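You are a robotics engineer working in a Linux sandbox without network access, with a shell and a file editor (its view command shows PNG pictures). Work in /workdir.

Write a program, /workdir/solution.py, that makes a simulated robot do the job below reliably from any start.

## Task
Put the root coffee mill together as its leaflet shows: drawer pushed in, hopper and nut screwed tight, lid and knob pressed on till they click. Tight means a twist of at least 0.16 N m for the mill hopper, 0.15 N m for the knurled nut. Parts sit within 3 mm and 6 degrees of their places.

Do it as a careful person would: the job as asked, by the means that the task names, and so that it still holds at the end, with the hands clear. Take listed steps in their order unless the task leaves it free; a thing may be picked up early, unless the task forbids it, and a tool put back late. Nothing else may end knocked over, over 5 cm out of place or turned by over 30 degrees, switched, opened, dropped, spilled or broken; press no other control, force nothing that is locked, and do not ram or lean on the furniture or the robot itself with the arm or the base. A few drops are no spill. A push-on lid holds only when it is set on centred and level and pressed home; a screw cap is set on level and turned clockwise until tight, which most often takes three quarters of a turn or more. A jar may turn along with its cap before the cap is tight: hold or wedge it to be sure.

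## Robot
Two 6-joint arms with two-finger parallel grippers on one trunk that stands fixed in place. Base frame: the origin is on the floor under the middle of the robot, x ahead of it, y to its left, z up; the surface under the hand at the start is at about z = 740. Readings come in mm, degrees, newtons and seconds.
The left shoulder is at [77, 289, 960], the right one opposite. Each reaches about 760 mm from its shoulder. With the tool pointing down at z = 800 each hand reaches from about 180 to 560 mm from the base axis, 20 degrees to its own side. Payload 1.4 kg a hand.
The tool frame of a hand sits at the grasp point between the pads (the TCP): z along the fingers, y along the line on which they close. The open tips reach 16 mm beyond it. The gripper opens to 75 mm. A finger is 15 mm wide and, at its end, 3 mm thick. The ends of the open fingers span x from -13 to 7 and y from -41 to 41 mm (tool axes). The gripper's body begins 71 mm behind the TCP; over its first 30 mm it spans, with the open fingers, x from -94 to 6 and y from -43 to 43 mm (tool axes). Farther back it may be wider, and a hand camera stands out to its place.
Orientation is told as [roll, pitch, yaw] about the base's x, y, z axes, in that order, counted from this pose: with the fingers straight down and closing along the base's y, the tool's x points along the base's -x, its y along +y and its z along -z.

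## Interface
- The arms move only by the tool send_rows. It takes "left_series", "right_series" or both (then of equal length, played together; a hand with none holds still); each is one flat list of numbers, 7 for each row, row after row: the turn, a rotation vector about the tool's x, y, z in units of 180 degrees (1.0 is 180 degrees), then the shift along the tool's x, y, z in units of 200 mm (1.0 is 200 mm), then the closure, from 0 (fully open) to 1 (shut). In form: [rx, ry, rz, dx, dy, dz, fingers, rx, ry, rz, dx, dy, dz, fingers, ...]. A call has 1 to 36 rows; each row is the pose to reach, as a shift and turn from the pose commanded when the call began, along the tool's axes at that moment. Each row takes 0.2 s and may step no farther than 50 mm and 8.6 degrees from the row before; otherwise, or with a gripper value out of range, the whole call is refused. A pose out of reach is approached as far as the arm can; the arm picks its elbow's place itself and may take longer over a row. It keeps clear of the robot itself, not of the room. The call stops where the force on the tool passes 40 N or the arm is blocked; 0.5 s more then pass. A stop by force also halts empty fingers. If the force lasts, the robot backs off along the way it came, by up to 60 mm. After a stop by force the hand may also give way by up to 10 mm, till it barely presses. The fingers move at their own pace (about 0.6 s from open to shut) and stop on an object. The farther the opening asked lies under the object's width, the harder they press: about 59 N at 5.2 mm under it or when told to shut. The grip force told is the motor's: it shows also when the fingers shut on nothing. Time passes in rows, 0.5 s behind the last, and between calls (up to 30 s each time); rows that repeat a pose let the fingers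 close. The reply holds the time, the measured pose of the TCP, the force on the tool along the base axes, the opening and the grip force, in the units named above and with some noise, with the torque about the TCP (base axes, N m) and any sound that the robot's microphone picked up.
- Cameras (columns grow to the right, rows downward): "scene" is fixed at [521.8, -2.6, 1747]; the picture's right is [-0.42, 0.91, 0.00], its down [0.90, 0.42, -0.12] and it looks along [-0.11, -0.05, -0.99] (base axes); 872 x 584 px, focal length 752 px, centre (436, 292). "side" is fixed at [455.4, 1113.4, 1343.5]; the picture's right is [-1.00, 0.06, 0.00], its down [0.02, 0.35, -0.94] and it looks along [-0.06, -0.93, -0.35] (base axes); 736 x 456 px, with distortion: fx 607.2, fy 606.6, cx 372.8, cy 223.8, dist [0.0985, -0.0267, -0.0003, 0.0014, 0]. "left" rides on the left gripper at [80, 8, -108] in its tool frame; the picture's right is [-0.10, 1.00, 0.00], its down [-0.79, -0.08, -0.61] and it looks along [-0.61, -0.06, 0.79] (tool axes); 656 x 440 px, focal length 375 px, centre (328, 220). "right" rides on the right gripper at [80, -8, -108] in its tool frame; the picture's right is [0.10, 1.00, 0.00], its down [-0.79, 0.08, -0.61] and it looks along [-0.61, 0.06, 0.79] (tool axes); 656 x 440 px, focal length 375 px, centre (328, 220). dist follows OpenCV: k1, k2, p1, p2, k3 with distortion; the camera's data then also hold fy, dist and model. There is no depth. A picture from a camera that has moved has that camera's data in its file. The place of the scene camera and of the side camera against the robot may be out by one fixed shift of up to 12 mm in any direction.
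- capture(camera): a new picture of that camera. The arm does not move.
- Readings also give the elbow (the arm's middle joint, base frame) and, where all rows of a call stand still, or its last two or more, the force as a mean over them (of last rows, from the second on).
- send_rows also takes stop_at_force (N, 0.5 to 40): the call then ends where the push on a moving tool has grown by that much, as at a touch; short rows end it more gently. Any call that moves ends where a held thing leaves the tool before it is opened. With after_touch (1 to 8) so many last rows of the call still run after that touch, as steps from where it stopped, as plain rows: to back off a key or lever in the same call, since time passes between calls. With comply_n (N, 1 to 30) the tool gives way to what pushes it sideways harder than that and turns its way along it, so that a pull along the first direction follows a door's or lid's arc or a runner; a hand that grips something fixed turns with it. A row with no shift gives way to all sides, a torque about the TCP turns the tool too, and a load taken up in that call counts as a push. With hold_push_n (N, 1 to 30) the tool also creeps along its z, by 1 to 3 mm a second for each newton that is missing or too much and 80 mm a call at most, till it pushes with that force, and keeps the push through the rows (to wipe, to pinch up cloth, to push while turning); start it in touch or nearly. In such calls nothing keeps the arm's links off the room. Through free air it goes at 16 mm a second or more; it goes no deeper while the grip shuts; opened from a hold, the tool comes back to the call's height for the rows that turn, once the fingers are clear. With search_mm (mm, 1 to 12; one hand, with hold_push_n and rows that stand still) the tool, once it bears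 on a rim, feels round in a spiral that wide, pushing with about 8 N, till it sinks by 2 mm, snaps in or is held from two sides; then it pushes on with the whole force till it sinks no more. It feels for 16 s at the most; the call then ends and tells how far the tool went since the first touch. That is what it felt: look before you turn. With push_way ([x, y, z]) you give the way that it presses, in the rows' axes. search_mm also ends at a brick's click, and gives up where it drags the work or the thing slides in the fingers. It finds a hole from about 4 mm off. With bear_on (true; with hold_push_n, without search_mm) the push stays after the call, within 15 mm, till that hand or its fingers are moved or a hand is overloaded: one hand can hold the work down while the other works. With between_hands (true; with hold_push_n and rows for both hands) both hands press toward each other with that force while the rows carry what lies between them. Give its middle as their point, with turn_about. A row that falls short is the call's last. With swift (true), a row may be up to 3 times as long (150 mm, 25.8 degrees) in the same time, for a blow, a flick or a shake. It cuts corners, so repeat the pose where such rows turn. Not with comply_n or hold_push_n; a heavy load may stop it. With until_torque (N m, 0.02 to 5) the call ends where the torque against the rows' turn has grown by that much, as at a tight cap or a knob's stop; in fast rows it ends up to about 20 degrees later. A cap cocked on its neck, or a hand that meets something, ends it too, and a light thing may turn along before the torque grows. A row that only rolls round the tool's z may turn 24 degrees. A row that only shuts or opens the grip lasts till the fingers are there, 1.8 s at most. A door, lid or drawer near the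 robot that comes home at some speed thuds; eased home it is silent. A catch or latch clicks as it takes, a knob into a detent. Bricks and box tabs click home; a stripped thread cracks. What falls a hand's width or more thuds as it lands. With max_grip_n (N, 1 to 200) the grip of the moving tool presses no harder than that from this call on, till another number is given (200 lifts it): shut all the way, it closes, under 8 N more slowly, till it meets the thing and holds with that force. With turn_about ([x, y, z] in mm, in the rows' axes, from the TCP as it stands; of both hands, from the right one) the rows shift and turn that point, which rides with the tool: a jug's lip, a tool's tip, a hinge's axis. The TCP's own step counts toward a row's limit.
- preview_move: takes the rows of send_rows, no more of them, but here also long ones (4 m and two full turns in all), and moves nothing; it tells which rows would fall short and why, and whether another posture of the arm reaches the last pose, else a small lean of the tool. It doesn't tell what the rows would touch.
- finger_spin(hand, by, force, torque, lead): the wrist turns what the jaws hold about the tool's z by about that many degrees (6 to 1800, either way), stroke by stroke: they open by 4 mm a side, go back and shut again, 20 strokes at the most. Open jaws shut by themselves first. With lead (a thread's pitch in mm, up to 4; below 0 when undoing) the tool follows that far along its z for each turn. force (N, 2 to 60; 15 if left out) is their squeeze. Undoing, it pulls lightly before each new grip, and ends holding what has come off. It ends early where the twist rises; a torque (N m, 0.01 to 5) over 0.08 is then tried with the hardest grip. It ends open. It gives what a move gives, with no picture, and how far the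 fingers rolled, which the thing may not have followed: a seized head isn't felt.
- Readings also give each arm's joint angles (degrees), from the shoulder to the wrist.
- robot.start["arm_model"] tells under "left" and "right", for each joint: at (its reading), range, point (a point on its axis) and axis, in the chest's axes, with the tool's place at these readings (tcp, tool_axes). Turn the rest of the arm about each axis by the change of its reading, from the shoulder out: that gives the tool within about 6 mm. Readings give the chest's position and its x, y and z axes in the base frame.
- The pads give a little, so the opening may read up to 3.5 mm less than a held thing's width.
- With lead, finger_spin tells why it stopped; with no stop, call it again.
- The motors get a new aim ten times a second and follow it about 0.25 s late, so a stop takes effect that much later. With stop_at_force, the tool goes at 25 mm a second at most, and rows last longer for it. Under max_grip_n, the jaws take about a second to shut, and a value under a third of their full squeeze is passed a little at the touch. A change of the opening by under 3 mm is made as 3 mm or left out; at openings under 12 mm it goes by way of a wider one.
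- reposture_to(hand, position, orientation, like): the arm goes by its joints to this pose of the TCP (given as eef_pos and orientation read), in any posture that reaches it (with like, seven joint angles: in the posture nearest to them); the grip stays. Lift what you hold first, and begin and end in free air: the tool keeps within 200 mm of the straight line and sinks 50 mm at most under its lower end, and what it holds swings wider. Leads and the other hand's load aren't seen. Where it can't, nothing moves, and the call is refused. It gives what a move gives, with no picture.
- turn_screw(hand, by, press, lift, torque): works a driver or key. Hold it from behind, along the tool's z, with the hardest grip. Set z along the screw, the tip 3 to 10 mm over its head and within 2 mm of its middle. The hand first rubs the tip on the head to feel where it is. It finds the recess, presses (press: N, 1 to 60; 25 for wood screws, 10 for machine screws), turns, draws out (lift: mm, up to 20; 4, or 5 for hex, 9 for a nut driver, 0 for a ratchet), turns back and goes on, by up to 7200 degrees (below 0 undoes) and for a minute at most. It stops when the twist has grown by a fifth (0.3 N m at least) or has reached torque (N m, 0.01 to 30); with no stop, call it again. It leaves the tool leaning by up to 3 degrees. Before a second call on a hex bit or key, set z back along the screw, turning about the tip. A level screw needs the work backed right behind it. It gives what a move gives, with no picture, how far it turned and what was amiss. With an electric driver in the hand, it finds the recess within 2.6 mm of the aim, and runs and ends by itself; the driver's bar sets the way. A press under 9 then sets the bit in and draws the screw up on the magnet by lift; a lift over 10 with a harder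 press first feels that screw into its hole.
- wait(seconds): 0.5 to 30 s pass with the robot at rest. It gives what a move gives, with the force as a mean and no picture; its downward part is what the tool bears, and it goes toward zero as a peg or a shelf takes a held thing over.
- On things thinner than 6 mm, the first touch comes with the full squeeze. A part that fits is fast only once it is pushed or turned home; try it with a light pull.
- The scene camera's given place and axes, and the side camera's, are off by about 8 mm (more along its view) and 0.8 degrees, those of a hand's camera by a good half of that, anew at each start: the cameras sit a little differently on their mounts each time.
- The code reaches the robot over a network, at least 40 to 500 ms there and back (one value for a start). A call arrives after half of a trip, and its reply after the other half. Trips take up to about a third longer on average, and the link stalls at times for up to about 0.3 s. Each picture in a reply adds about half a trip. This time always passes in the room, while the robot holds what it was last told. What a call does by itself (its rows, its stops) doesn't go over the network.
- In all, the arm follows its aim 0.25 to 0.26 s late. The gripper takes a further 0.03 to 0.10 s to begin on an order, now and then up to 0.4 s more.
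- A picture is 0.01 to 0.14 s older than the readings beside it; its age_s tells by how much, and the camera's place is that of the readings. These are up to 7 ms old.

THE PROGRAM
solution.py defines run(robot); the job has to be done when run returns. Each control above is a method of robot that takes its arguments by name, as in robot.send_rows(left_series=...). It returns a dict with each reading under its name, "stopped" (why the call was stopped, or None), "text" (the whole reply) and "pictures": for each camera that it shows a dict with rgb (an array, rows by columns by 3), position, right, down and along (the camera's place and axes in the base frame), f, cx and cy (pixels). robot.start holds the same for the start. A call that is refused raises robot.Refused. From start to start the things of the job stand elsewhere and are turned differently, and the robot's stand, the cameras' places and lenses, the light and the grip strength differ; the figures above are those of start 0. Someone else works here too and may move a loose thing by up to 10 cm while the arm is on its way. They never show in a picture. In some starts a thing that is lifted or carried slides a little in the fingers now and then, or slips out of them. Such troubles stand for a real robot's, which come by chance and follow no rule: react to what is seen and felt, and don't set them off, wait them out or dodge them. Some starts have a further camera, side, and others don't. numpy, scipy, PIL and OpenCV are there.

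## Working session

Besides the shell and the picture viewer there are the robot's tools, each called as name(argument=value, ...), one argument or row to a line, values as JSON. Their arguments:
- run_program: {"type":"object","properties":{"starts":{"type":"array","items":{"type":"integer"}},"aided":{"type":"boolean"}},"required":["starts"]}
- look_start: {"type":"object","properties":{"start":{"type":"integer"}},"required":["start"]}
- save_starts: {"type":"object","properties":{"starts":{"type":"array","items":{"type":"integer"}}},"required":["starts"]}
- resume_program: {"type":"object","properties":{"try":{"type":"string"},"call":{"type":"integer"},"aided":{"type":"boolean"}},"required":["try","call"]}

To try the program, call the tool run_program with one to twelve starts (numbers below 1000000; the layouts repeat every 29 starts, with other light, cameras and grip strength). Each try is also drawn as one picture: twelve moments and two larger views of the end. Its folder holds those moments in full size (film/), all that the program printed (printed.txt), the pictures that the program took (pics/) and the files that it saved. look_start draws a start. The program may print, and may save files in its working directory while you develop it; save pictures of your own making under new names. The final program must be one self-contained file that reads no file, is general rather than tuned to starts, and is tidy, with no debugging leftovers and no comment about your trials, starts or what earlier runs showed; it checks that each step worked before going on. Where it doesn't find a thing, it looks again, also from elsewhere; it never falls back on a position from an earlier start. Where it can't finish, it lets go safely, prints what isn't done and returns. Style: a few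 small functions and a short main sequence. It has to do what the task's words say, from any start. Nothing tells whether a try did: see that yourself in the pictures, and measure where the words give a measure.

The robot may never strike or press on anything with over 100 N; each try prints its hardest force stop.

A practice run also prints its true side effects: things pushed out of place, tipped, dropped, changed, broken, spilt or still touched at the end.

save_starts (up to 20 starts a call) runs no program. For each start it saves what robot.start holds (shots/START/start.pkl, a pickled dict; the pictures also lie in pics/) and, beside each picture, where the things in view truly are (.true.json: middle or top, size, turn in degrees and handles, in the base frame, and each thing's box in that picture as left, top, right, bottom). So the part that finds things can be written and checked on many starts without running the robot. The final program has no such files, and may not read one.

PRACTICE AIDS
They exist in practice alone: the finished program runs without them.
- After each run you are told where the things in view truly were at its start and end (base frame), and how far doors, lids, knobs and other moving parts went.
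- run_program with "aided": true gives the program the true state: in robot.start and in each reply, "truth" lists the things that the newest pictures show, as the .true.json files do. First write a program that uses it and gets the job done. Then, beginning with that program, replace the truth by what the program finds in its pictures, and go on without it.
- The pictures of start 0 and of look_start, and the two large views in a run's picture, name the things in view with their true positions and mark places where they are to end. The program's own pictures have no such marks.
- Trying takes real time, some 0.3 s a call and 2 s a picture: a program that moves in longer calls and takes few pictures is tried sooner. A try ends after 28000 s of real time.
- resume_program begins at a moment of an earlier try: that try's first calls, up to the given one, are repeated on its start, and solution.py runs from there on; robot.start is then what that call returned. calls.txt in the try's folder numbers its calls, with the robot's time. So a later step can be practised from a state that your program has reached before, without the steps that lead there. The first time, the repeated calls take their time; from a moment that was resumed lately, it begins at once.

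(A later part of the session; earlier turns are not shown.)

```bash
cd /workdir && cat src/5_bench.py src/6_plan.py src/7_hands.py src/8_job.py
```

```text
# ---------------------------------------------------------------- what is where

PERIOD = {'drawer': 360, 'spindle': 90, 'crank': 360}
MILL_FROM_ABOVE = BODY[:1] + LUGS + BODY[1:]
SPINDLE_IN_BLOCK = BLOCK + [Round('steel', (30, 105), (5, 4))]
SURE = 0.45


def find_leaflet(view, mill):
    """The big bright sheet that leans back behind the mill."""
    light = cv2.GaussianBlur(np.log(view.rgb.mean(2) + 6), (0, 0), 1)
    bright = (light > np.median(light[view.colours()['table'] > 0.8]) + 0.35).astype(np.float32)
    bright = cv2.GaussianBlur(bright, (0, 0), 3) - 0.4
    sheet = np.array([(0, y, z) for y in range(-200, 201, 25) for z in range(10, 320, 30)])
    border = np.array([(0, y, -14) for y in range(-200, 201, 10)]
                      + [(0, y, z) for y in (-224, 224) for z in range(10, 320, 15)])
    best = mill @ shift(-200)
    for step, count in ((20, 12), (5, 3)):
        offsets = step * np.arange(-count, count + 1)
        x, y, yaw = (grid.ravel() for grid in np.meshgrid(offsets, offsets, step * np.arange(-4, 5) / 4))
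        poses = best @ shift(x, y) @ spin('z', yaw)
        inside, outside = (view.sample(bright, view.pixels(apply(poses @ LEAFLET_LEAN, points))).mean(1)
                           for points in (sheet, border))
        best = poses[np.argmax(inside - 0.5 * outside)]
    return best @ LEAFLET_LEAN


class Bench:
    """Poses of the mill, of its parts and of what stands around them."""

    def __init__(self, view):
        score, mill = search(view, MILL_FROM_ABOVE, (480, 0), 560, 180)[0]
        if score < 0.3:
            raise Trouble('the mill was not found')
        self.mill = mill if mill[:2, 0] @ mill[:2, 3] < 0 else mill @ spin('z', 180)
        self.leaflet = find_leaflet(view, self.mill)
        self.loose, self.fitted, self.block, self.overview = {}, {}, None, view

    def things(self, without=()):
        """(shape, pose) of everything that is known, by name."""
        things = {name: (SHAPES[name], pose) for name, pose in {**self.loose, **self.fitted}.items()}
        things.update(mill=(BODY + LUGS, self.mill), leaflet=(LEAFLET, self.leaflet), shelf=(SHELF, np.eye(4)))
        if self.block is not None:
            things['block'] = BLOCK, self.block
        return {name: thing for name, thing in things.items() if name not in without}

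    def assembly(self):
        """The mill with what is fitted to it so far."""
        return BODY + [Placed(SHAPES[name], inv(self.mill) @ pose) for name, pose in self.fitted.items()]

    def distances(self, points, without=()):
        """How far points are from each thing, up to 30 mm."""
        flat, result = points.reshape(-1, 3), {}
        for name, (shape, pose) in self.things(without).items():
            corners = apply(pose, corners_of(shape))
            near = np.flatnonzero(flat[:, 2] < corners[:, 2].max() + 30)
            near = near[((flat[near] > corners.min(0) - 30) & (flat[near] < corners.max(0) + 30)).all(1)]
            local, distance = apply(inv(pose), flat[near]), np.full(len(flat), 30.0)
            distance[near] = np.min([distance[near]] + [solid.distance(local) for solid in shape], 0)
            result[name] = distance.reshape(points.shape[:-1])
        return result

    def room(self, poses, hand, without=()):
        """Spare room between the hand at these TCP poses and each thing."""
        points, needed = hand
        points = apply(poses, points)
        distances = {**self.distances(points, without), 'table': np.where(needed > 1, points[..., 2] - TABLE, 30)}
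        return {name: (distance - needed).min(-1) for name, distance in distances.items()}

    def bare_spots(self):
        """Places on the table around the mill, each with the radius that is bare there."""
        steps = np.arange(-400, 401, 4.0)
        grid = np.dstack([*np.meshgrid(self.mill[0, 3] + steps, self.mill[1, 3] + steps), np.full((201, 201), TABLE)])
        table = self.overview.sample(self.overview.colours()['table'], self.overview.pixels(grid))
        bare = cv2.morphologyEx((table > 0.4).astype(np.uint8), cv2.MORPH_CLOSE, np.ones((3, 3)))
        radius = 4 * cv2.distanceTransform(np.pad(bare, 1), cv2.DIST_L2, 3)[1:-1, 1:-1]
        return grid[::6, ::6].reshape(-1, 3), radius[::6, ::6].ravel()

    def survey(self, view, names):
        """Looks for these loose parts; the likeliest finds claim their pixels first."""
        claimed = np.zeros_like(view.blind)
        for name, (shape, pose) in self.things([*names, 'shelf', 'leaflet']).items():
            if name != 'block' or 'spindle' not in names:
                paint(view, shape, pose, claimed)
        shapes = {name: SPINDLE_IN_BLOCK if name == 'spindle' else SHAPES[name] for name in names}
        finds = [(score, name, pose) for name, shape in shapes.items()
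                 for score, pose in search(view, shape, self.mill[:2, 3], 440, PERIOD.get(name, 0), claimed)]
        found = {}
        for score, name, pose in sorted(finds, key=lambda find: -find[0]):
            drawn = np.zeros_like(claimed)
            paint(view, shapes[name], pose, drawn)
            if score > SURE and name not in found and (claimed[drawn > 0] > 0).mean() < 0.4:
                found[name] = score
                claimed |= drawn
                self.put(name, pose)
        return found

    def put(self, name, pose):
        self.loose[name] = pose
        if name == 'spindle':
            self.block, self.loose[name] = pose, pose @ shift(z=2)


# ---------------------------------------------------------------- choosing grips and ways

HEADINGS = tuple(range(0, 360, 15))
# Leans of the hand as (pitch about its closing line, tilt of that line).
LEANS = np.array([(pitch, 0) for pitch in np.arange(-30, 61, 7.5)])
TIGHT_LEANS = np.array([(pitch, tilt) for pitch in np.arange(-35, 63, 2.5) for tilt in (-12, 0, 12)])


@dataclass(frozen=True)
class Hold:
    """Where the finger tips take a part: height over its base, width there, place along its x, usable headings."""
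    tip: float
    width: float
    x: float = 0.0
    headings: tuple = HEADINGS
    fits: bool = True    # whether the part can be fitted with this hold, or only moved

    @property
    def opening(self):
        return min(self.width + 14, 75)

    def tool(self, lean, heading):
        """TCP pose in the part's frame, the fingers leaning toward the heading."""
        pitch, tilt = np.moveaxis(lean, -1, 0)
        tip = self.tip + self.opening / 2 * abs(np.sin(np.radians(tilt)))
        corner = np.where(pitch < -10, -8.5, 6), 0, np.where(pitch < -10, 13.5, 16)
        ahead = np.where(pitch < -10, -3, 5 - pitch / 9)
        return (shift(self.x, 0, tip) @ spin('z', heading) @ spin('x', tilt) @ shift(-ahead) @ spin('y', -pitch)
                @ DOWN @ inv(shift(*corner)))


HOLDS = {'drawer': [Hold(10, 58, 28.7, (0, 180)), Hold(25.5, 6, 28.7, (90, 270)), Hold(18, 4, -47, (90, 270), False),
                    Hold(16, 50, -33, (0, 180), False)],
         'spindle': [Hold(55, 12)], 'burr': [Hold(7, 38)], 'hopper': [Hold(22, 58), Hold(35, 58, fits=False)],
         'lid': [Hold(10.5, 26)], 'spacer': [Hold(1.5, 22)], 'nut': [Hold(2, 25)], 'knob': [Hold(11, 24)],
         'crank': [Hold(1, 20, 0, (0, 180)), Hold(9.5, 6, 65.5, (90, 270), False)]}
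# Where each part is let go in the mill's frame, and from how far it comes in.
SEATS = {'drawer': (shift(48, 0, 13), (60, 0, 0)), 'spindle': (shift(z=63), (0, 0, 32)),
         'burr': (shift(z=83), (0, 0, 90)), 'hopper': (shift(z=80), (0, 0, 93)), 'lid': (shift(z=125), (0, 0, 48)),
         'spacer': (shift(z=143), (0, 0, 30)), 'crank': (upright(0, 0, 152, 90), (0, 0, 21)),
         'nut': (shift(z=160), (0, 0, 14)), 'knob': (shift(0, 65.5, 160), (0, 0, 24))}
IN_THE_WAY, DETOUR = 8.0, 2.5


@dataclass
class Carry:
    """One way to take a part and put it down; blockers are the loose parts that are in its way."""
    cost: float = np.inf
    name: str = ''
    arm: Arm = None
    hold: Hold = None
    lean: np.ndarray = None
    heading: float = 0.0
    goal: np.ndarray = None
    blockers: list = field(default_factory=list)

    @property
    def tool(self):
        return self.hold.tool(self.lean, self.heading)


def cheapest(carries):
    return min(carries, key=lambda carry: carry.cost, default=Carry())


def raised(arm, pose, heights):
    """Joint angles with a pose lifted by these heights, drawn in where the arm is too short."""
    outward = pose[:2, 3] - SHOULDER[arm.side][:2]
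    pull = -np.outer(outward / norm(outward), np.arange(0, 300, 3))
    q = arm.joints_for(shift(*pull, np.array(heights)[:, None]) @ pose)
    elbow = np.clip(arm.joints_for(pose)[2] - 0.1, JOINT_LOW[2], 30)
    return np.clip(q[np.arange(len(q)), (q[..., 2] >= elbow).argmax(1)], JOINT_LOW, JOINT_HIGH)


class Planner:
    """Rates grips and ways by the arms' reach and the room around the hand."""

    def __init__(self, bench, arms):
        self.bench, self.arms = bench, arms

    def rate_poses(self, tools, gap, way, without):
        """Cost of TCP poses and of a straight way from them, and their blockers, for each arm."""
        poses = np.array([shift(*share * np.array(way)) @ tools for share in (0, 0.5, 1)])
        costs, blockers = [], []
        for arm in self.arms:
            q = arm.joints_for(poses)
            reach = room_to_limits(q).min(0)
            cost = (q[0, ..., 4] / 70) ** 2 + (q[0, ..., 5] / 110) ** 2 + 4 * np.maximum(1 - reach / 28, 0) ** 2
            cost[reach < 3] = np.inf
            blockers.append({})
            for thing, found in self.bench.room(poses[:, reach >= 3], hand_points(gap, arm.mount), without).items():
                room = np.full(cost.shape, 30.0)
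                room[reach >= 3] = found.min(0)
                cramped = 2 * np.maximum(1 - room / 8, 0) ** 2
                if thing in self.bench.loose and thing != 'spindle':
                    blockers[-1][thing] = room < 0
                    cost += np.where(room < 0, IN_THE_WAY, cramped)
                else:
                    cost += np.where(room < -3, np.inf, cramped * (thing not in self.bench.fitted or room < 0))
            costs.append(cost)
        return np.array(costs), blockers

    def rate(self, name, hold, leans, pose, way):
        """Ratings for holding a part at a pose, by arm, lean and heading."""
        tools = pose @ hold.tool(leans[:, None], np.array(hold.headings))
        costs, blockers = self.rate_poses(tools, hold.opening, way, [name])
        return costs + (abs(leans) @ (1 / 30, 1 / 5) + (leans[:, 0] < 0))[:, None], blockers

    def rate_on_table(self, name, hold, leans, pose):
        return self.rate(name, hold, leans, pose, (0, 0, 22 if name == 'spindle' else 3))

    def seat(self, name):
        return self.bench.mill @ SEATS[name][0]

    def rate_at_seat(self, name):
        """Ratings at the seat for the holds that can fit the part; a steep hand sees the seat best."""
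        goal, way = self.seat(name), self.bench.mill[:3, :3] @ SEATS[name][1]
        ratings = {hold: self.rate(name, hold, LEANS, goal, way) for hold in HOLDS[name] if hold.fits}
        return {hold: (cost + abs(LEANS[:, :1]) / 30, blockers) for hold, (cost, blockers) in ratings.items()}

    def join(self, name, hold, leans, taking, putting, goal):
        """The cheapest carry; a part may arrive turned by any of its symmetries."""
        turn = np.subtract.outer(hold.headings, hold.headings)
        cost = taking[0][..., :, None] + putting[0][..., None, :] + np.where(turn % PERIOD.get(name, 15), np.inf, 0)
        arm, lean, take, put = np.unravel_index(cost.argmin(), cost.shape)
        blockers = [thing for found, heading in ((taking[1][arm], take), (putting[1][arm], put))
                    for thing in found if found[thing][lean, heading]]
        return Carry(cost.min(), name, self.arms[arm], hold, leans[lean], hold.headings[take],
                     goal @ spin('z', -turn[take, put]), blockers)

    def direct(self, name, pose, seating):
        takings = {hold: self.rate_on_table(name, hold, LEANS, pose) for hold in seating}
        return cheapest(self.join(name, hold, LEANS, takings[hold], seating[hold], self.seat(name)) for hold in seating)

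    def free_spots(self, name, keep_free):
        """Poses on bare table for a part, the handiest first."""
        bench, corners = self.bench, corners_of(SHAPES[name])
        middle = (corners[:, 0].min() + corners[:, 0].max()) / 2
        size = norm(corners[:, :2] - (middle, 0), axis=1).max()
        spots, bare = bench.bare_spots()
        room = np.min(list(bench.distances(spots[:, None] + circle(size, 5, count=8)[:, :3], [name]).values()), (0, 2))
        free = norm(spots[:, None, :2] - keep_free[:, :2], axis=2).min(1, initial=1e3)
        spots = spots[(bare > size + 10) & (room > 18) & (free > size + 15)]
        reach = np.min([norm(spots[:, :2] - SHOULDER[arm.side][:2], axis=1) for arm in self.arms], 0)
        order = np.argsort(abs(reach - 380) + 0.5 * norm(spots - bench.loose[name][:3, 3], axis=1))
        yaws = np.arange(0, 360, 30) if name in PERIOD else np.zeros(1)
        return [upright(*spot, yaw=yaws) @ shift(-middle) for spot in spots[order[::len(order) // 50 + 1]]]

    def aside(self, name, seating, keep_free):
        """The best carry to a bare spot, counting the later way from there to the seat."""
        takings = []
        for hold in HOLDS[name]:
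            cost = self.rate_on_table(name, hold, TIGHT_LEANS, self.bench.loose[name])[0].min((0, 2))
            leans = TIGHT_LEANS[[i for i in np.argsort(cost)[:12] if cost[i] < np.inf]]
            if len(leans):
                takings.append((hold, leans, self.rate_on_table(name, hold, leans, self.bench.loose[name])))
        best = Carry()
        for count, poses in enumerate(self.free_spots(name, keep_free) if takings else ()):
            for pose in poses:
                later = min(self.direct(name, pose, seating).cost, 30) + DETOUR
                for hold, leans, taking in takings if later < best.cost else ():
                    carry = self.join(name, hold, leans, taking, self.rate_on_table(name, hold, leans, pose), pose)
                    carry.cost += later
                    best = cheapest([best, carry])
            if count > 10 and best.cost < count:
                break
        return best

    def next_carry(self, name):
        """What to move next so that a part gets to its seat: the part itself, or what is in its way."""
        bench, keep_free = self.bench, np.zeros((0, 3))
        seating = self.rate_at_seat(name)
        carry = self.direct(name, bench.loose[name], seating)
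        if name == 'drawer':
            keep_free = apply(bench.mill, [(x, y, 12) for x in range(55, 170, 10) for y in range(-30, 31, 10)])
            carry.blockers += [thing for thing, room in bench.distances(keep_free, [name, 'spindle']).items()
                               if thing in bench.loose and room.min() < 8]
        if name != 'spindle' and carry.cost > min(cost.min() for cost, _ in seating.values()) + 4:
            carry = cheapest([carry, self.aside(name, seating, keep_free)])
        waiting = [name]
        while carry.cost < np.inf and set(carry.blockers) - set(waiting):
            hand = hand_points(carry.hold.opening, carry.arm.mount)[0]
            points = np.vstack([apply(pose @ carry.tool, hand) for pose in (bench.loose[carry.name], carry.goal)])
            keep_free = np.vstack([keep_free, points[points[:, 2] < TABLE + 60]])
            waiting.append(min(set(carry.blockers) - set(waiting)))
            carry = self.aside(waiting[-1], self.rate_at_seat(waiting[-1]), keep_free)
        if carry.cost == np.inf:
            raise Trouble(f'there is no way to take the {waiting[-1]}')
        return carry

    def route(self, arm, goal, load, without=()):
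        """Joint path up, across and down to a pose, as low as leaves room; load are the held part's points."""
        points, needed = hand_points(arm.gap, arm.mount)
        hand = np.vstack([points, load]), np.r_[needed, np.ones(len(load))]
        ends, best = (arm.pose, goal), (-np.inf, None)
        for level in max(end[2, 3] for end in ends) + np.arange(0, 281, 20):
            up, down = (raised(arm, end, np.linspace(0, level - end[2, 3], 6)) for end in ends)
            path = np.vstack([up[1:-1], np.linspace(up[-1], down[-1], 30), down[-2::-1]])
            poses = arm.pose_at(np.vstack([arm.q, path]))
            room = np.min([*self.bench.room(poses, hand, without).values(),
                           apply(poses, hand[0])[..., 2].min(1) - TABLE - 30], 0)
            gone = np.r_[0, np.cumsum(step_sizes(poses) @ (1, 2))]
            wanted = np.minimum(np.minimum(room[0] + 0.12 * gone, room[-1] + 0.12 * (gone[-1] - gone)), 18)
            best = max(best, ((room - wanted).min(), path), key=lambda option: option[0])
            if best[0] > -2:
                break
        return best[1]

    def viewpoint(self, arm, target, distance, without=()):
        """The steepest pose from which the hand camera has a free view of a point."""
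        heading = bearing(target - SHOULDER[arm.side])
        turn, pitch, far = (grid.ravel() for grid in np.meshgrid(range(-60, 61, 15), range(-20, 60, 5), (1, 1.3, 1.6)))
        poses = spin('z', heading + turn) @ spin('y', -pitch) @ DOWN
        aimed = apply(poses @ arm.mount, far[:, None, None] * distance * np.array([0, -0.2, 1]))[:, 0]
        poses = shift(*(target - aimed).T) @ poses
        room = np.min(list(self.bench.room(poses, hand_points(75, arm.mount)).values()), 0)
        good = (room > 22) & (room_to_limits(arm.joints_for(poses)) > 5) & (poses[:, 2, 3] > TABLE + 70)
        around = target + circle(15, 0, count=8)[:, :3]
        covered = [hidden(around, eye, self.bench.things(without).values()).mean()
                   for eye in (poses[good] @ arm.mount)[:, :3, 3]]
        if not covered:
            raise Trouble(f'the {arm.side} hand cannot look there')
        return poses[good][np.argmin((abs(pitch) / 30 + abs(turn) / 60 + 2 * far)[good] + 8 * np.array(covered))]


# ---------------------------------------------------------------- taking and carrying

PARK = {'left': np.array([75.0, -10, 95, 80, 0, 0]), 'right': np.array([-75.0, -10, 95, 80, 0, 0])}
FIXED = spread(0.05, 0.05, 0.05, 0.05, 0.05, 0.05)


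def on_table(name, place, turn):
    """Freedom of a part that stands on the table."""
    return spread(place, place, 0.2, 0.1, 0.1, turn if name in PERIOD else 0.01)


class Hands:
    """Both arms at the bench; one works while the other is parked."""

    def __init__(self, robot):
        self.robot, self.arms = robot, [Arm(robot, side) for side in SHOULDER]
        for arm in self.arms:
            arm.calibrate_camera()
            arm.follow([raised(arm, arm.pose, [1070 - arm.pose[2, 3]])[0], PARK[arm.side]], speed=40)
        self.arm, self.held, self.hold, self.in_hand = self.arms[0], None, None, None
        self.bench = Bench(self.overview())
        self.planner = Planner(self.bench, self.arms)
        self.bench.survey(self.bench.overview, list(SHAPES))
        for arm in self.arms:
            self.align(arm)

    def overview(self):
        return View(self.robot.capture(camera='scene')['pictures']['scene'])

    def survey(self):
        """Finds the loose parts anew with the scene camera."""
        self.park()
        self.bench.overview = self.overview()
        self.bench.survey(self.bench.overview, [name for name in SHAPES if name not in self.bench.fitted])

    def travel(self, goal):
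        load = apply(self.in_hand, corners_of(SHAPES[self.held])) if self.held else np.zeros((0, 3))
        self.arm.follow(self.planner.route(self.arm, goal, load))

    def park(self):
        if abs(self.arm.q - PARK[self.arm.side]).max() > 8:
            self.travel(self.arm.pose_at(PARK[self.arm.side]))

    def use(self, arm):
        if arm is not self.arm:
            self.park()
        self.arm = arm

    def align(self, arm):
        """Lets an arm learn its errors from views of the mill."""
        bench = self.bench
        self.use(arm)
        for distance in (300, 200):
            self.travel(self.planner.viewpoint(arm, bench.mill[:3, 3] + (0, 0, 60), distance, ['mill']))
            view = arm.look()
            guess = search(view, MILL_FROM_ABOVE, bench.mill[:2, 3], 90, 180)[0][1]
            guess = guess @ spin('z', -90 * round(yaw_of(inv(bench.mill) @ guess) / 90))
            if not self.see_mill(view, guess):
                raise Trouble(f'the {arm.side} camera does not see the mill')

    def in_view(self, without):
        """What may hide things from the camera."""
        held = [(SHAPES[self.held], self.arm.pose @ self.in_hand)] if self.held else []
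        return held + list(self.bench.things([*without, 'shelf', 'leaflet']).values())

    def see_mill(self, view, guess=None):
        bench = self.bench
        others = self.in_view(['mill', *bench.fitted])
        return self.arm.observe(view, bench.assembly(), bench.mill, FIXED, others, guess) is not None

    def see_part(self, name, radius):
        """Measures where a loose part stands, seeking it first within the radius."""
        arm, bench, view = self.arm, self.bench, self.arm.look()
        self.see_mill(view)
        shape, pose = SHAPES[name], bench.loose[name]
        if name == 'spindle':
            shape, pose = BLOCK + [Placed(shape, shift(z=2))], bench.block
        if radius:
            found = search(view, SPINDLE_IN_BLOCK if name == 'spindle' else shape, pose[:2, 3], radius, PERIOD.get(name, 0))
            if not found or found[0][0] < 0.3:
                raise Trouble(f'the {name} is not where it was')
            turn = wrap(yaw_of(found[0][1]) - yaw_of(pose), PERIOD[name]) if name in PERIOD else 0
            pose = upright(*found[0][1][:2, 3], yaw=yaw_of(pose) + turn)
        pose = arm.observe(view, shape, pose, on_table(name, 3, 3), self.in_view([name, 'block']))
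        if pose is None:
            raise Trouble(f'the {name} is not where it was')
        bench.put(name, upright(*pose[:2, 3], yaw=yaw_of(pose)))

    def see_held(self, view, slack=1.0):
        """Measures how the part sits in the fingers."""
        pose = self.arm.pose
        axes = np.kron(np.eye(2), self.in_hand[:3, :3])
        doubt = axes.T @ spread(slack, 0.5, slack, 0.4, slack, 0.4) @ axes
        if self.held not in PERIOD:
            doubt[5], doubt[:, 5], doubt[5, 5] = 0, 0, 1e-4
        found = fit(view, SHAPES[self.held], pose @ self.in_hand, doubt, self.in_view([])[1:])
        if found.support > 0.4:
            self.in_hand = inv(pose) @ found.pose
        return found.support > 0.4

    def inspect(self, name):
        """Looks at a loose part from near; tells how far it is from where it was thought to be."""
        place = self.bench.loose[name][:3, 3]
        self.travel(self.planner.viewpoint(self.arm, place + (0, 0, 12), 190, [name]))
        self.see_part(name, 40)
        return norm(self.bench.loose[name][:3, 3] - place)

    def take(self, carry):
        arm, bench, name = self.arm, self.bench, carry.name
        arm.set_gap(carry.hold.opening)
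        above = corners_of(SHAPES[name])[:, 2].max() - carry.hold.tip + 10
        self.travel(shift(z=np.clip(above, 20, 30)) @ bench.loose[name] @ carry.tool)
        self.see_part(name, 0)
        grip = bench.loose[name] @ carry.tool
        arm.move(grip)
        self.see_part(name, 0)
        arm.settle(bench.loose[name] @ carry.tool, within=(1.5, 1.2, 1.5), tries=3)
        self.in_hand = inv(arm.pose) @ bench.loose[name]
        arm.set_gap(0)
        if abs(arm.gap - carry.hold.width + 1.5) > 3.5:
            raise Trouble(f'the fingers missed the {name}')
        self.held, self.hold = name, carry.hold
        del bench.loose[name]
        arm.move(shift(z=25) @ arm.pose)
        self.see_held(arm.look())

    def carry_to(self, goal):
        self.travel(goal @ inv(self.in_hand))

    def line_up(self, goal, within=(0.6, 2.0, 1.0)):
        """Brings the held part to a pose at the mill, by sight."""
        arm = self.arm
        for _ in range(3):
            view = arm.look()
            self.see_mill(view)
            self.see_held(view)
            before = arm.q
            arm.settle(goal, self.in_hand, within)
            if arm.q is before:
                break

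    def release(self):
        """Opens the fingers and tells where the part was left."""
        pose = self.arm.pose @ self.in_hand
        self.arm.set_gap(self.hold.opening)
        self.held = None
        return pose

    def put_down(self, goal):
        name, arm = self.held, self.arm
        self.carry_to(shift(z=20) @ goal)
        arm.move(shift(z=-2) @ goal, self.in_hand, free=False)
        pose = self.release()
        self.bench.put(name, upright(*pose[:2, 3], yaw=yaw_of(pose)))
        arm.move(shift(z=25) @ arm.pose)


# ---------------------------------------------------------------- the steps of the job

UP = np.array([0, 0, 1.0])


def fetch(hands, name):
    """Takes a part and brings it before its seat; returns the pose it is to have there."""
    for _ in range(10):
        carry = hands.planner.next_carry(name)
        dbg('CARRY', carry.name, carry.arm.side, carry.lean, carry.heading, round(carry.cost, 1), HOLDS[carry.name].index(carry.hold), carry.goal[:3, 3])
        hands.use(carry.arm)
        if hands.inspect(carry.name) > 12:
            continue
        hands.take(carry)
        if carry.goal[2, 3] > TABLE + 5:
            hands.carry_to(shift(*hands.bench.mill[:3, :3] @ SEATS[name][1]) @ carry.goal)
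            return carry.goal
        hands.put_down(carry.goal)
    raise Trouble(f'the way for the {name} could not be cleared')
```

```bash
cd /workdir && cat /tmp/e0.py /tmp/e1.py dev/log.py dev/build.sh dev/ov.py dev/refine.py dev/rd.py dev/tplan.py; ls runs runs/016* pics start0/pics
```

```text
TRACE=[(Hands,n) for n in ('take','line_up','release','put_down','survey')]
def where(h,tag=''):
    p=inv(h.bench.mill)@h.arm.pose@h.in_hand; dbg('   AT',tag,p[:3,3],to_vector(inv(spin('z',yaw_of(p)))@p)[3:5],f'yaw {yaw_of(p):.1f}','gap',h.arm.gap,'F',h.arm.force,'lag',h.arm.command-h.arm.droop-h.arm.q)
def seen(h,tag=''):
    v=h.arm.look(); h.see_mill(v); h.see_held(v); where(h,tag)
def get(h,name):
    for _ in range(4):
        try: return fetch(h,name)
        except Trouble as e: dbg('TROUBLE',e); h.arm.move(shift(z=30)@h.arm.pose); h.survey()
def squeeze(h,forces):
    arm=h.arm; base=arm.command
    for F in forces:
        arm.play(np.linspace(arm.command,base+arm.preload(-F*UP,h.in_hand),5)[1:]); where(h,F)
    arm.play(np.linspace(arm.command,base,8)); seen(h)
def leave(h,name):
    arm=h.arm; h.bench.fitted[name]=h.release(); arm.move(shift(z=40)@arm.pose); h.see_mill(arm.look())
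def drawer(h):
    b=h.bench; goal=get(h,'drawer'); arm=h.arm; out=b.mill[:3,0]
    h.line_up(shift(*51*out)@goal,(0.6,1.0,0.8)); where(h)
    arm.move(shift(*35*out)@goal,h.in_hand,speed=3,free=False); seen(h)
    arm.move(shift(z=-1.5)@goal,h.in_hand,speed=5,free=False); seen(h)
    b.fitted['drawer']=h.release(); arm.move(shift(*10*out)@shift(z=30)@arm.pose)
    tip=shift(-8,0,13); T=b.mill@shift(50.5,0,30)@spin('z',180)@spin('y',-np.array([45,52,60.]))@DOWN@inv(tip)
    c,_=h.planner.rate_poses(T,30,45*out,['drawer']); dbg(c); i,k=np.unravel_index(c.argmin(),c.shape); arm=h.arms[i]; T=T[k]
    h.use(arm); arm.set_gap(30); h.travel(shift(*45*out)@T); h.see_mill(arm.look())
    arm.move(shift(*-2*out)@T,speed=4,free=False); dbg('tip',(inv(b.mill)@arm.pose@tip)[:3,3],arm.force,arm.command-arm.droop-arm.q); arm.look()
    base=arm.command
    for F in (3,6,10):
        arm.play(np.linspace(arm.command,base+arm.preload(-F*out,tip),5)[1:]); dbg(F,'tip',(inv(b.mill)@arm.pose@tip)[:3,3],arm.force,arm.command-arm.droop-arm.q)
    arm.play(np.linspace(arm.command,base,5)); arm.move(shift(*35*out)@T); del b.fitted['drawer']
    v=arm.look(); p=arm.observe(v,SHAPES['drawer'],b.mill@shift(19,0,11.2),spread(3,.5,.5,.1,.1,.5),[(BODY,b.mill)]); dbg((inv(b.mill)@p)[:3,3])
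    b.fitted['drawer']=b.mill@shift(19,0,11.2)
def run(robot):
    h=Hands(robot); b=h.bench
    drawer(h)
    goal=get(h,'spindle'); arm=h.arm
    h.line_up(shift(z=19)@goal); where(h)
    arm.move(shift(z=8)@goal,h.in_hand,speed=2,free=False); seen(h)
    arm.move(shift(z=-8)@goal,h.in_hand,speed=3,free=False); seen(h)
    squeeze(h,(4,8,15)); leave(h,'spindle')
    goal=get(h,'burr'); arm=h.arm
    h.line_up(shift(z=90)@goal,(1.5,3,1.5)); arm.move(shift(z=12)@goal,h.in_hand); h.line_up(shift(z=9)@goal); where(h)
    arm.move(shift(z=-4)@goal,h.in_hand,speed=2,free=False); seen(h); leave(h,'burr')
    h.park(); h.overview()


import pickle as _pk, time as _time, os as _os
np.set_printoptions(precision=1, suppress=True, linewidth=170)
_DBG = open('dbg.txt', 'w'); _N = [0]; _ROBOT = []
def dbg(*a):
    print(f'[{_ROBOT[0].n}]', *a, file=_DBG, flush=True)
class _Log:
    def __init__(s, robot):
        s._r = robot; s.start = robot.start; s.Refused = robot.Refused; s.n = 0; s.t = 0
        s._f = open('log.pkl', 'wb'); s._put('start', {}, robot.start); _ROBOT.append(s)
    def _put(s, name, kw, out):
        o = dict(out); s.last = out
        o['pictures'] = {c: {k: (v if k != 'rgb' else cv2.imencode('.png', np.ascontiguousarray(v[..., ::-1]))[1].tobytes()) for k, v in p.items()} for c, p in out.get('pictures', {}).items()}
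        _pk.dump((name, kw, o), s._f); s._f.flush()
    def __getattr__(s, name):
        fn = getattr(s._r, name)
        def call(**kw):
            out = fn(**kw); s.n += 1; s._put(name, kw, out); s.t = out.get('t', s.t)
            extra = {k: v for k, v in out.items() if k not in ('text', 't', 'pictures', 'truth') and not k.startswith(('left', 'right', 'chest')) and v is not None}
            opts = {k: np.round(v, 2).tolist() for k, v in kw.items() if not k.endswith('_series') and k != 'camera' and not isinstance(v, str)}
            if name != 'capture' and (extra or opts): dbg(name, opts, extra)
            return out
        return call
_fit = fit; _FITS = open('fits.pkl', 'wb')
def fit(view, shape, guess, doubt, others=()):
    f = _fit(view, shape, guess, doubt, others)
    name = next((n for n, s in SHAPES.items() if s is shape), 'fingers' if isinstance(shape, np.ndarray) else 'mill' if shape[0] is BODY[0] else 'other')
    px = [view.pixels(apply(p, e[:, :3])) if len(e) else np.zeros((0, 2)) for p in (guess, f.pose) for e in [edges_in_view(view, shape, p, others)]]
    _pk.dump(dict(n=_ROBOT[0].n, name=name, px=px, support=f.support, count=f.count, view=view.pose, guess=guess, pose=f.pose, doubt=doubt, certainty=f.certainty, others=[([(type(s).__name__, vars(s)) for s in sh if not isinstance(s, Placed)], p) for sh, p in others], placed=[(next(n for n in SHAPES if SHAPES[n] is s.shape), s.pose) for s in shape if isinstance(s, Placed)]), _FITS); _FITS.flush()
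    if f.count: dbg(f'  fit {name} s={f.support:.2f} n={f.count} d={difference(f.pose, guess)}')
    return f
def _trace(cls, name):
    fn = getattr(cls, name)
    def traced(self, *a, **k):
        dbg(f't={_ROBOT[0].t:.0f}', name, *[x for x in a if isinstance(x, (str, int, float))])
        return fn(self, *a, **k)
    setattr(cls, name, traced)
_follow = Arm.follow
def _f(self, path, *a, **k):
    q0 = self.q; _follow(self, path, *a, **k)
    dbg('  follow', self.side[0], int(abs(path[-1] - q0).max()), 'miss', spin('z', -self.q[0])[:3, :3] @ difference(self.pose, self.pose_at(path[-1]))[:3], '' if k.get('free', a[1] if len(a) > 1 else True) else 'contact')
Arm.follow = _f
for _n in TRACE: _trace(*_n)
_run = run
def run(robot):
    return _run(_Log(robot))
#!/bin/bash
# usage: build.sh [extra files appended]
cd /workdir; cat src/[1-9]*.py > dev/sol.py; cp dev/sol.py solution.py
for f in "$@"; do cat $f >> solution.py; done
python3 -c "import ast;ast.parse(open('/workdir/solution.py').read())"
"""ov.py RUN n1 n2 .. | all | name : overlays of the fits; -z zoom crops"""
import sys,pickle,glob,cv2,numpy as np; sys.path.insert(0,'/workdir/dev'); import rd
def fits(p):
    f=open(p+'/fits.pkl','rb'); F=[]
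    while True:
        try: F.append(pickle.load(f))
        except EOFError: return F
if __name__=='__main__':
    a=sys.argv[1:]; opt={x[1]:x[2:] for x in a if x[0]=='-'}; a=[x for x in a if x[0]!='-']
    p=sorted(glob.glob(f'/workdir/runs/{a[0]}*'))[0]; L=rd.load(p,False); F=fits(p); ims=[]
    ns=[]
    for x in a[1:]:
        if x.isdigit(): ns.append(int(x))
        elif ':' in x: lo,hi=map(int,x.split(':')); ns+=[n for n in range(lo,min(hi+1,len(L))) if L[n][2]['pictures']]
        else: ns+=sorted({f['n'] for f in F if x in('all',f['name'])})
    z=float(opt.get('z') or 1)
    for n in ns:
        im=cv2.imdecode(np.frombuffer(list(L[n][2]['pictures'].values())[0]['rgb'],np.uint8),1); h,w=im.shape[:2]
        cx,cy=map(int,opt['c'].split(',')) if 'c' in opt else (w/2,h/2)
        W,H=(int(opt['w']),int(opt['w'])) if 'w' in opt else (656,440)
        M=np.array([[z,0,W/2-z*cx],[0,z,H/2-z*cy]]); im=cv2.warpAffine(im,M,(W,H),flags=cv2.INTER_CUBIC); k=0
        for f in F:
            if f['n']==n and f['count'] and 'n' not in opt:
                for px,col in list(zip(f['px'],((255,128,0),(0,255,0) if f['name']=='mill' else (255,0,255))))[0 if 'g' in opt else 1:]:
                    for u in px*z+M[:,2]:
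                        if 0<=u[0]<W-1 and 0<=u[1]<H-1: im[int(round(u[1])),int(round(u[0]))]=col
                k+=1; cv2.putText(im,f"{f['name']} {f['support']:.2f}",(3,14+14*k),0,0.45,(0,255,255),1)
        cv2.putText(im,str(n),(3,14),0,0.5,(255,255,255),1); ims.append(im)
    rd.sheet(ims,int(opt.get('k') or min(len(ims),3)),scale=float(opt.get('s') or 1),bgr=True)
"""refine(make, params, free, runs, name): Gauss-Newton on shape parameters over logged views"""
import sys,glob,types; sys.path.insert(0,'/workdir/dev')
from sol import *; import sol,rd,ov
def views(runs,name,least=0.3,only=None):
    out=[]
    for run in runs:
        for p in sorted(glob.glob(f'/workdir/runs/{run}*')):
            L=rd.load(p,False); F=ov.fits(p); mounts={}
            for f in F:
                side=L[f['n']][1].get('camera')
                if f['name']=='fingers': mounts[side]=inv(f['pose'])@f['view']
                if f['name']!=name or f['support']<least or f['count']<40 or (only and not only(f)): continue
                pic=dict(L[f['n']][2]['pictures'][side]); pic['rgb']=cv2.imdecode(np.frombuffer(pic['rgb'],np.uint8),1)[...,::-1]
                gap=[o[side+'_finger_gap'] for _,_,o in L[:f['n']] if side+'_finger_gap' in o][-1]
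                v=View(pic,mounts[side])
                for pts in [*fingers(gap),RAIL]: fill(v.blind,v.pixels(pts),1)
                v.blind=cv2.dilate(v.blind,np.ones((7,7),np.uint8)); v.pose=f['view']
                v.contrast(np.zeros((1,1,2)),np.ones((1,2))); v.rgb=None
                out.append([v,f['pose'],[([getattr(sol,c)(**k) for c,k in o[0]],o[1]) for o in f['others'] if o[0]!=0],f])
    return out
def refine(make,P,free,V,prior=spread(2,2,2,1,1,1),widths=(4,3,3,2,2,2)):
    P=dict(P); P0=dict(P)
    for width in widths:
        H=np.eye(len(free))*0.5; g=-0.5*np.array([P[k]-P0[k] for k in free]); keep=[]; S=[]
        for item in V:
            v,pose,others,f=item; eye=v.pose[:3,3]; le=apply(inv(pose),[eye])[0]; sh=make(P,f); E=outline(sh,le); pts=apply(pose,E[:,:3])
            m=v.sees(pts)&~hidden(pts,eye,[(sh,pose)]+others)
            if m.sum()<15: continue
            px,nr,fol=project_edges(v,E[m],pose); d,w=nearest_edges(v,px,nr,width); A=np.einsum('ni,nik->nk',nr,fol); B=[]
            for k in free:
                for eps in (1e-3,-1e-3):
                    E2=outline(make({**P,k:P[k]+eps},f),le)
                    if len(E2)==len(E): break
                B.append(((v.pixels(apply(pose,E2[m,:3]))-px)*nr).sum(1)/eps if len(E2)==len(E) else 0*d)
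            B=np.array(B).T; B[abs(B)>20]=0; Wa=A*w[:,None]; Haa=A.T@Wa+inv(prior); Hab=Wa.T@B; ga=Wa.T@d+inv(prior)@to_vector(inv(pose)@f['pose'])
            H+=B.T@(B*w[:,None])-Hab.T@np.linalg.solve(Haa,Hab); g+=B.T@(w*d)-Hab.T@np.linalg.solve(Haa,ga); keep.append((item,Haa,Hab,ga)); S.append(w.mean())
        dp=np.linalg.solve(H,g)
        for k,x in zip(free,dp): P[k]+=x
        for item,Haa,Hab,ga in keep: item[1]=item[1]@from_vector(np.linalg.solve(Haa,ga-Hab@dp))
    print(len(keep),'views support %.3f'%np.mean(S),' '.join(f'{k}={P[k]:.2f}({s:.2f})' for k,s in zip(free,np.sqrt(np.diag(inv(H))))))
    return P
import pickle,cv2,numpy as np,glob
np.set_printoptions(precision=2,suppress=True,linewidth=170)
def load(run,img=True):
    p=glob.glob(f'/workdir/runs/{run:03d}_*')[0] if isinstance(run,int) else run
    f=open(p+'/log.pkl','rb'); L=[]
    while True:
        try: n,kw,o=pickle.load(f)
        except EOFError: break
        for c,pc in o.get('pictures',{}).items():
            if img: pc['rgb']=np.ascontiguousarray(cv2.imdecode(np.frombuffer(pc['rgb'],np.uint8),1)[...,::-1])
        L.append((n,kw,o))
    return L
def sheet(ims,cols,path='/tmp/a.png',scale=1,bgr=False):
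    h=max(i.shape[0] for i in ims); w=max(i.shape[1] for i in ims)
    rows=(len(ims)+cols-1)//cols; S=np.zeros((h*rows,w*cols,3),np.uint8)
    for k,i in enumerate(ims): S[k//cols*h:k//cols*h+i.shape[0],k%cols*w:k%cols*w+i.shape[1]]=i
    if scale!=1: S=cv2.resize(S,None,fx=scale,fy=scale,interpolation=cv2.INTER_AREA if scale<1 else cv2.INTER_CUBIC)
    cv2.imwrite(path,S if bgr else S[...,::-1])
import sys,json,time; sys.path.insert(0,'/workdir/dev')
from sol import *; import rd,pickle,types
f=lambda c:f'{c.arm.side[0]}{c.lean[0]:.0f}'+(f'/{c.lean[1]:.0f}' if c.lean[1] else '')+f':{c.cost:.1f}'+''.join('#'+x[:3] for x in c.blockers) if np.isfinite(c.cost) else 'X'
for s in map(int,sys.argv[1:]):
    st=pickle.load(open(f'/workdir/shots/{s}/start.pkl','rb')); t0=time.time()
    try: mill,leaf,T,vp=pickle.load(open(f'/workdir/shots/{s}/bench.pkl','rb'))
    except: continue
    b=Bench.__new__(Bench); b.mill,b.leaflet,b.loose,b.fitted,b.block,b.overview=mill,leaf,{},{},None,View(st['pictures']['scene'],vp)
    for n in T: b.put(n,T[n])
    r=types.SimpleNamespace(start=st); P=Planner(b,[Arm(r,'left'),Arm(r,'right')]); out=f'{s:2d}'
    for n in SHAPES:
        goal=mill@SEATS[n][0]; se=P.rate_at_seat(n,goal); c=P.direct(n,b.loose[n],goal,se); o=f'|{n[:3]} '+f(c)
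        if n=='drawer' and c.hold: o+=f'h{HOLDS[n].index(c.hold)}'
        lo=min(x[0].min() for x in se.values())
        if lo==np.inf: o+='SEAT'
        elif c.cost>lo+4 and n!='spindle':
            a=P.aside(n,goal,se,np.zeros((0,3))); o+='>'+f(a)
            if a.cost<c.cost: o+=f'h{HOLDS[n].index(a.hold)}>'+f(P.direct(n,a.goal,goal,se))
        if n=='drawer' or c.cost>5: out+=o
        del b.loose[n]; b.fitted[n]=goal@shift(-30) if n=='drawer' else goal@shift(z=-9) if n=='burr' else goal
    print(out,f'{time.time()-t0:.0f}s',flush=True)
pics:

runs:
003_start0
004_start0
005_start0
006_start0
007_start0
008_start1
008_start12
008_start2
009_start0
010_start0
011_start0
012_start0
013_start0
013_start29
013_start58
014_start0
015_start0
016_start0

runs/016_start0:
calls.txt
dbg.txt
film
film.png
fits.pkl
log.pkl
pics
printed.txt
solution.py

start0/pics:
000_left.json
000_left.png
000_right.json
000_right.png
000_scene.json
000_scene.png
000_side.json
000_side.png
```

```bash
cd /workdir && cat runs/016_start0/printed.txt | head -30; tail -40 runs/016_start0/dbg.txt; cat shots/0/pics/*scene*.true.json | head -c 3000
```

```text
Traceback (most recent call last):
  File "solution.py", line 1289, in run
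    return _run(_Log(robot))
  File "solution.py", line 1240, in run
    h.line_up(shift(z=90)@goal,(1.5,3,1.5)); arm.move(shift(z=12)@goal,h.in_hand); h.line_up(shift(z=9)@goal); where(h)
              ~~~~~~~~~~~^~~~~
ValueError: matmul: Input operand 1 does not have enough dimensions (has 0, gufunc core with signature (n?,k),(k,m?)->(n?,m?) requires 1)
[110] t=311 take
[112]   follow r 39 miss [-1.5  0.7 -2.4] 
[113]   fit mill s=0.43 n=173 d=[ 0.8  0.   1.6 -0.1 -0.1 -0.2]
[113] TROUBLE the burr is not where it was
[114]   follow r 5 miss [-1.3 -0.7 -1.3] 
[114] t=322 survey
[116]   follow r 94 miss [-0.5 -0.6  6.7] 
[117] CARRY burr right [22.5  0. ] 15 4.3 0 [ 486.9 -106.5  823. ]
[119]   follow r 90 miss [ -2.7  -0.1 -12.8] 
[120]   fit mill s=0.55 n=1007 d=[-0.7 -0.9 -0.7 -0.1  0.  -0. ]
[120]   fit burr s=0.53 n=236 d=[-0.1 -0.   0.2  0.  -0.   0. ]
[120] t=343 take
[122]   follow r 21 miss [1.3 0.8 3. ] 
[123]   fit mill s=0.43 n=181 d=[ 0.7  0.3 -0.1  0.1 -0.1 -0.2]
[123] TROUBLE the burr is not where it was
[124]   follow r 5 miss [ 0.6 -0.7  2.3] 
[124] t=354 survey
[126]   follow r 94 miss [-1.   0.2  4.1] 
[127] CARRY burr right [22.5  0. ] 15 4.3 0 [ 486.9 -106.5  823. ]
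[129]   follow r 87 miss [-0.9 -0.8 -5.9] 
[130]   fit mill s=0.58 n=1245 d=[-1.4  1.4 -0.7  0.2  0.1  0.2]
[130]   fit burr s=0.57 n=236 d=[-0.6 -0.1  0.5  0.  -0.1  0. ]
[130] t=375 take
[132]   follow r 39 miss [-0.8 -0.  -0. ] 
[133]   fit mill s=0.45 n=176 d=[ 0.8 -0.   0.9  0.  -0.1 -0.1]
[133] TROUBLE the burr is not where it was
[134]   follow r 5 miss [-0.9 -0.1 -4.2] 
[134] t=387 survey
[136]   follow r 94 miss [-1.5 -0.1  5.4] 
[137] CARRY burr right [22.5  0. ] 15 4.3 0 [ 486.9 -106.5  823. ]
[139]   follow r 90 miss [ -2.6  -1.1 -14.4] 
[140]   fit mill s=0.56 n=1026 d=[-0.7 -0.6 -0.5 -0.2  0.   0. ]
[140]   fit burr s=0.57 n=236 d=[ 0.4  0.1  0.1  0.  -0.   0. ]
[140] t=408 take
[142]   follow r 22 miss [0.5 0.6 2.7] 
[143]   fit mill s=0.42 n=185 d=[ 1.  -0.1  0.1  0.1 -0.1 -0.2]
[143] TROUBLE the burr is not where it was
[144]   follow r 5 miss [ 2.1 -0.3  2.7] 
[144] t=418 survey
[146]   follow r 94 miss [-2.1  0.1  4.5] 
{"time_s": 0.0, "things": [{"name": "mill drawer", "centre": [452.0, 117.0, 758.0], "size": [58.0, 98.0, 36.0], "yaw": -143.0, "tilt": 0, "foot_top_z": [740.0, 776.0], "box": [505, 342, 584, 394]}, {"name": "burr spindle", "centre": [376.0, -180.0, 794.0], "size": [25.0, 25.0, 103.0], "yaw": -166.0, "tilt": 0, "foot_top_z": [742.0, 845.0], "box": [357, 205, 377, 231]}, {"name": "ring burr", "centre": [597.0, -118.0, 748.0], "size": [38.0, 38.0, 16.0], "yaw": 80.0, "tilt": 0, "foot_top_z": [740.0, 756.0], "box": [322, 378, 352, 407]}, {"name": "spacer ring", "centre": [425.0, 39.0, 744.0], "size": [22.0, 22.0, 9.0], "yaw": -42.0, "tilt": 0, "foot_top_z": [740.0, 749.0], "box": [492, 317, 509, 334]}, {"name": "mill crank", "centre": [332.0, 39.0, 753.0], "size": [84.0, 20.0, 26.0], "yaw": 14.0, "tilt": 0, "foot_top_z": [740.0, 765.0], "box":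 [519, 231, 542, 294]}, {"name": "mill hopper", "centre": [651.0, -40.0, 765.0], "size": [58.0, 58.0, 50.0], "yaw": -172.0, "tilt": 0, "foot_top_z": [740.0, 790.0], "box": [347, 433, 396, 483]}, {"name": "hopper lid", "centre": [403.0, -62.0, 749.0], "size": [58.0, 58.0, 18.0], "yaw": -170.0, "tilt": 0, "foot_top_z": [740.0, 758.0], "box": [417, 257, 460, 300]}, {"name": "knurled nut", "centre": [280.0, -126.0, 748.0], "size": [25.0, 25.0, 17.0], "yaw": 88.0, "tilt": 0, "foot_top_z": [740.0, 757.0], "box": [427, 168, 444, 188]}, {"name": "crank knob", "centre": [581.0, 102.0, 754.0], "size": [25.0, 25.0, 29.0], "yaw": -159.0, "tilt": 0, "foot_top_z": [740.0, 769.0], "box": [485, 444, 504, 464]}, {"name": "spindle block", "centre": [376.0, -180.0, 748.0], "size": [56.0, 56.0, 17.0], "yaw": -166.0, "tilt": 0, "foot_top_z": [740.0, 757.0], "box": [343, 203, 393, 248]}, {"name": "roof peg", "centre": [181.0, -380.0, 760.0], "size": [16.0, 16.0, 36.0], "yaw": -135.0, "tilt": 0, "foot_top_z": [742.0, 778.0], "box": [290, 23, 302, 39]}, {"name": "peg block", "centre": [164.0, -397.0, 751.0], "size": [85.0, 40.0, 22.0], "yaw": -135.0, "tilt": 0, "foot_top_z": [740.0, 762.0], "box": [271, 0, 304, 57]}, {"name": "coffee mill leaflet", "centre": [665.0, -279.0, 873.0], "size": [420.0, 193.0, 265.0], "yaw": -131.0, "tilt": 0, "foot_top_z": [740.0, 1005.0], "box": [0, 215, 334, 584]}, {"name": "vent cowl", "centre": [206.0, -475.0, 755.0], "size": [42.0, 42.0, 30.0], "yaw": -135.0, "tilt": 0, "foot_top_z": [740.0, 770.0], "box": [213, 7, 245, 41]}, {"name": "root coffee carton", "centre": [627.0, 278.0, 750.0], "size": [75.0, 42.0, 20.0], "yaw": -38.0, "tilt": 0, "foot_top_z": [740.0, 760.0], "box": [569, 518, 638, 577]}]}
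```

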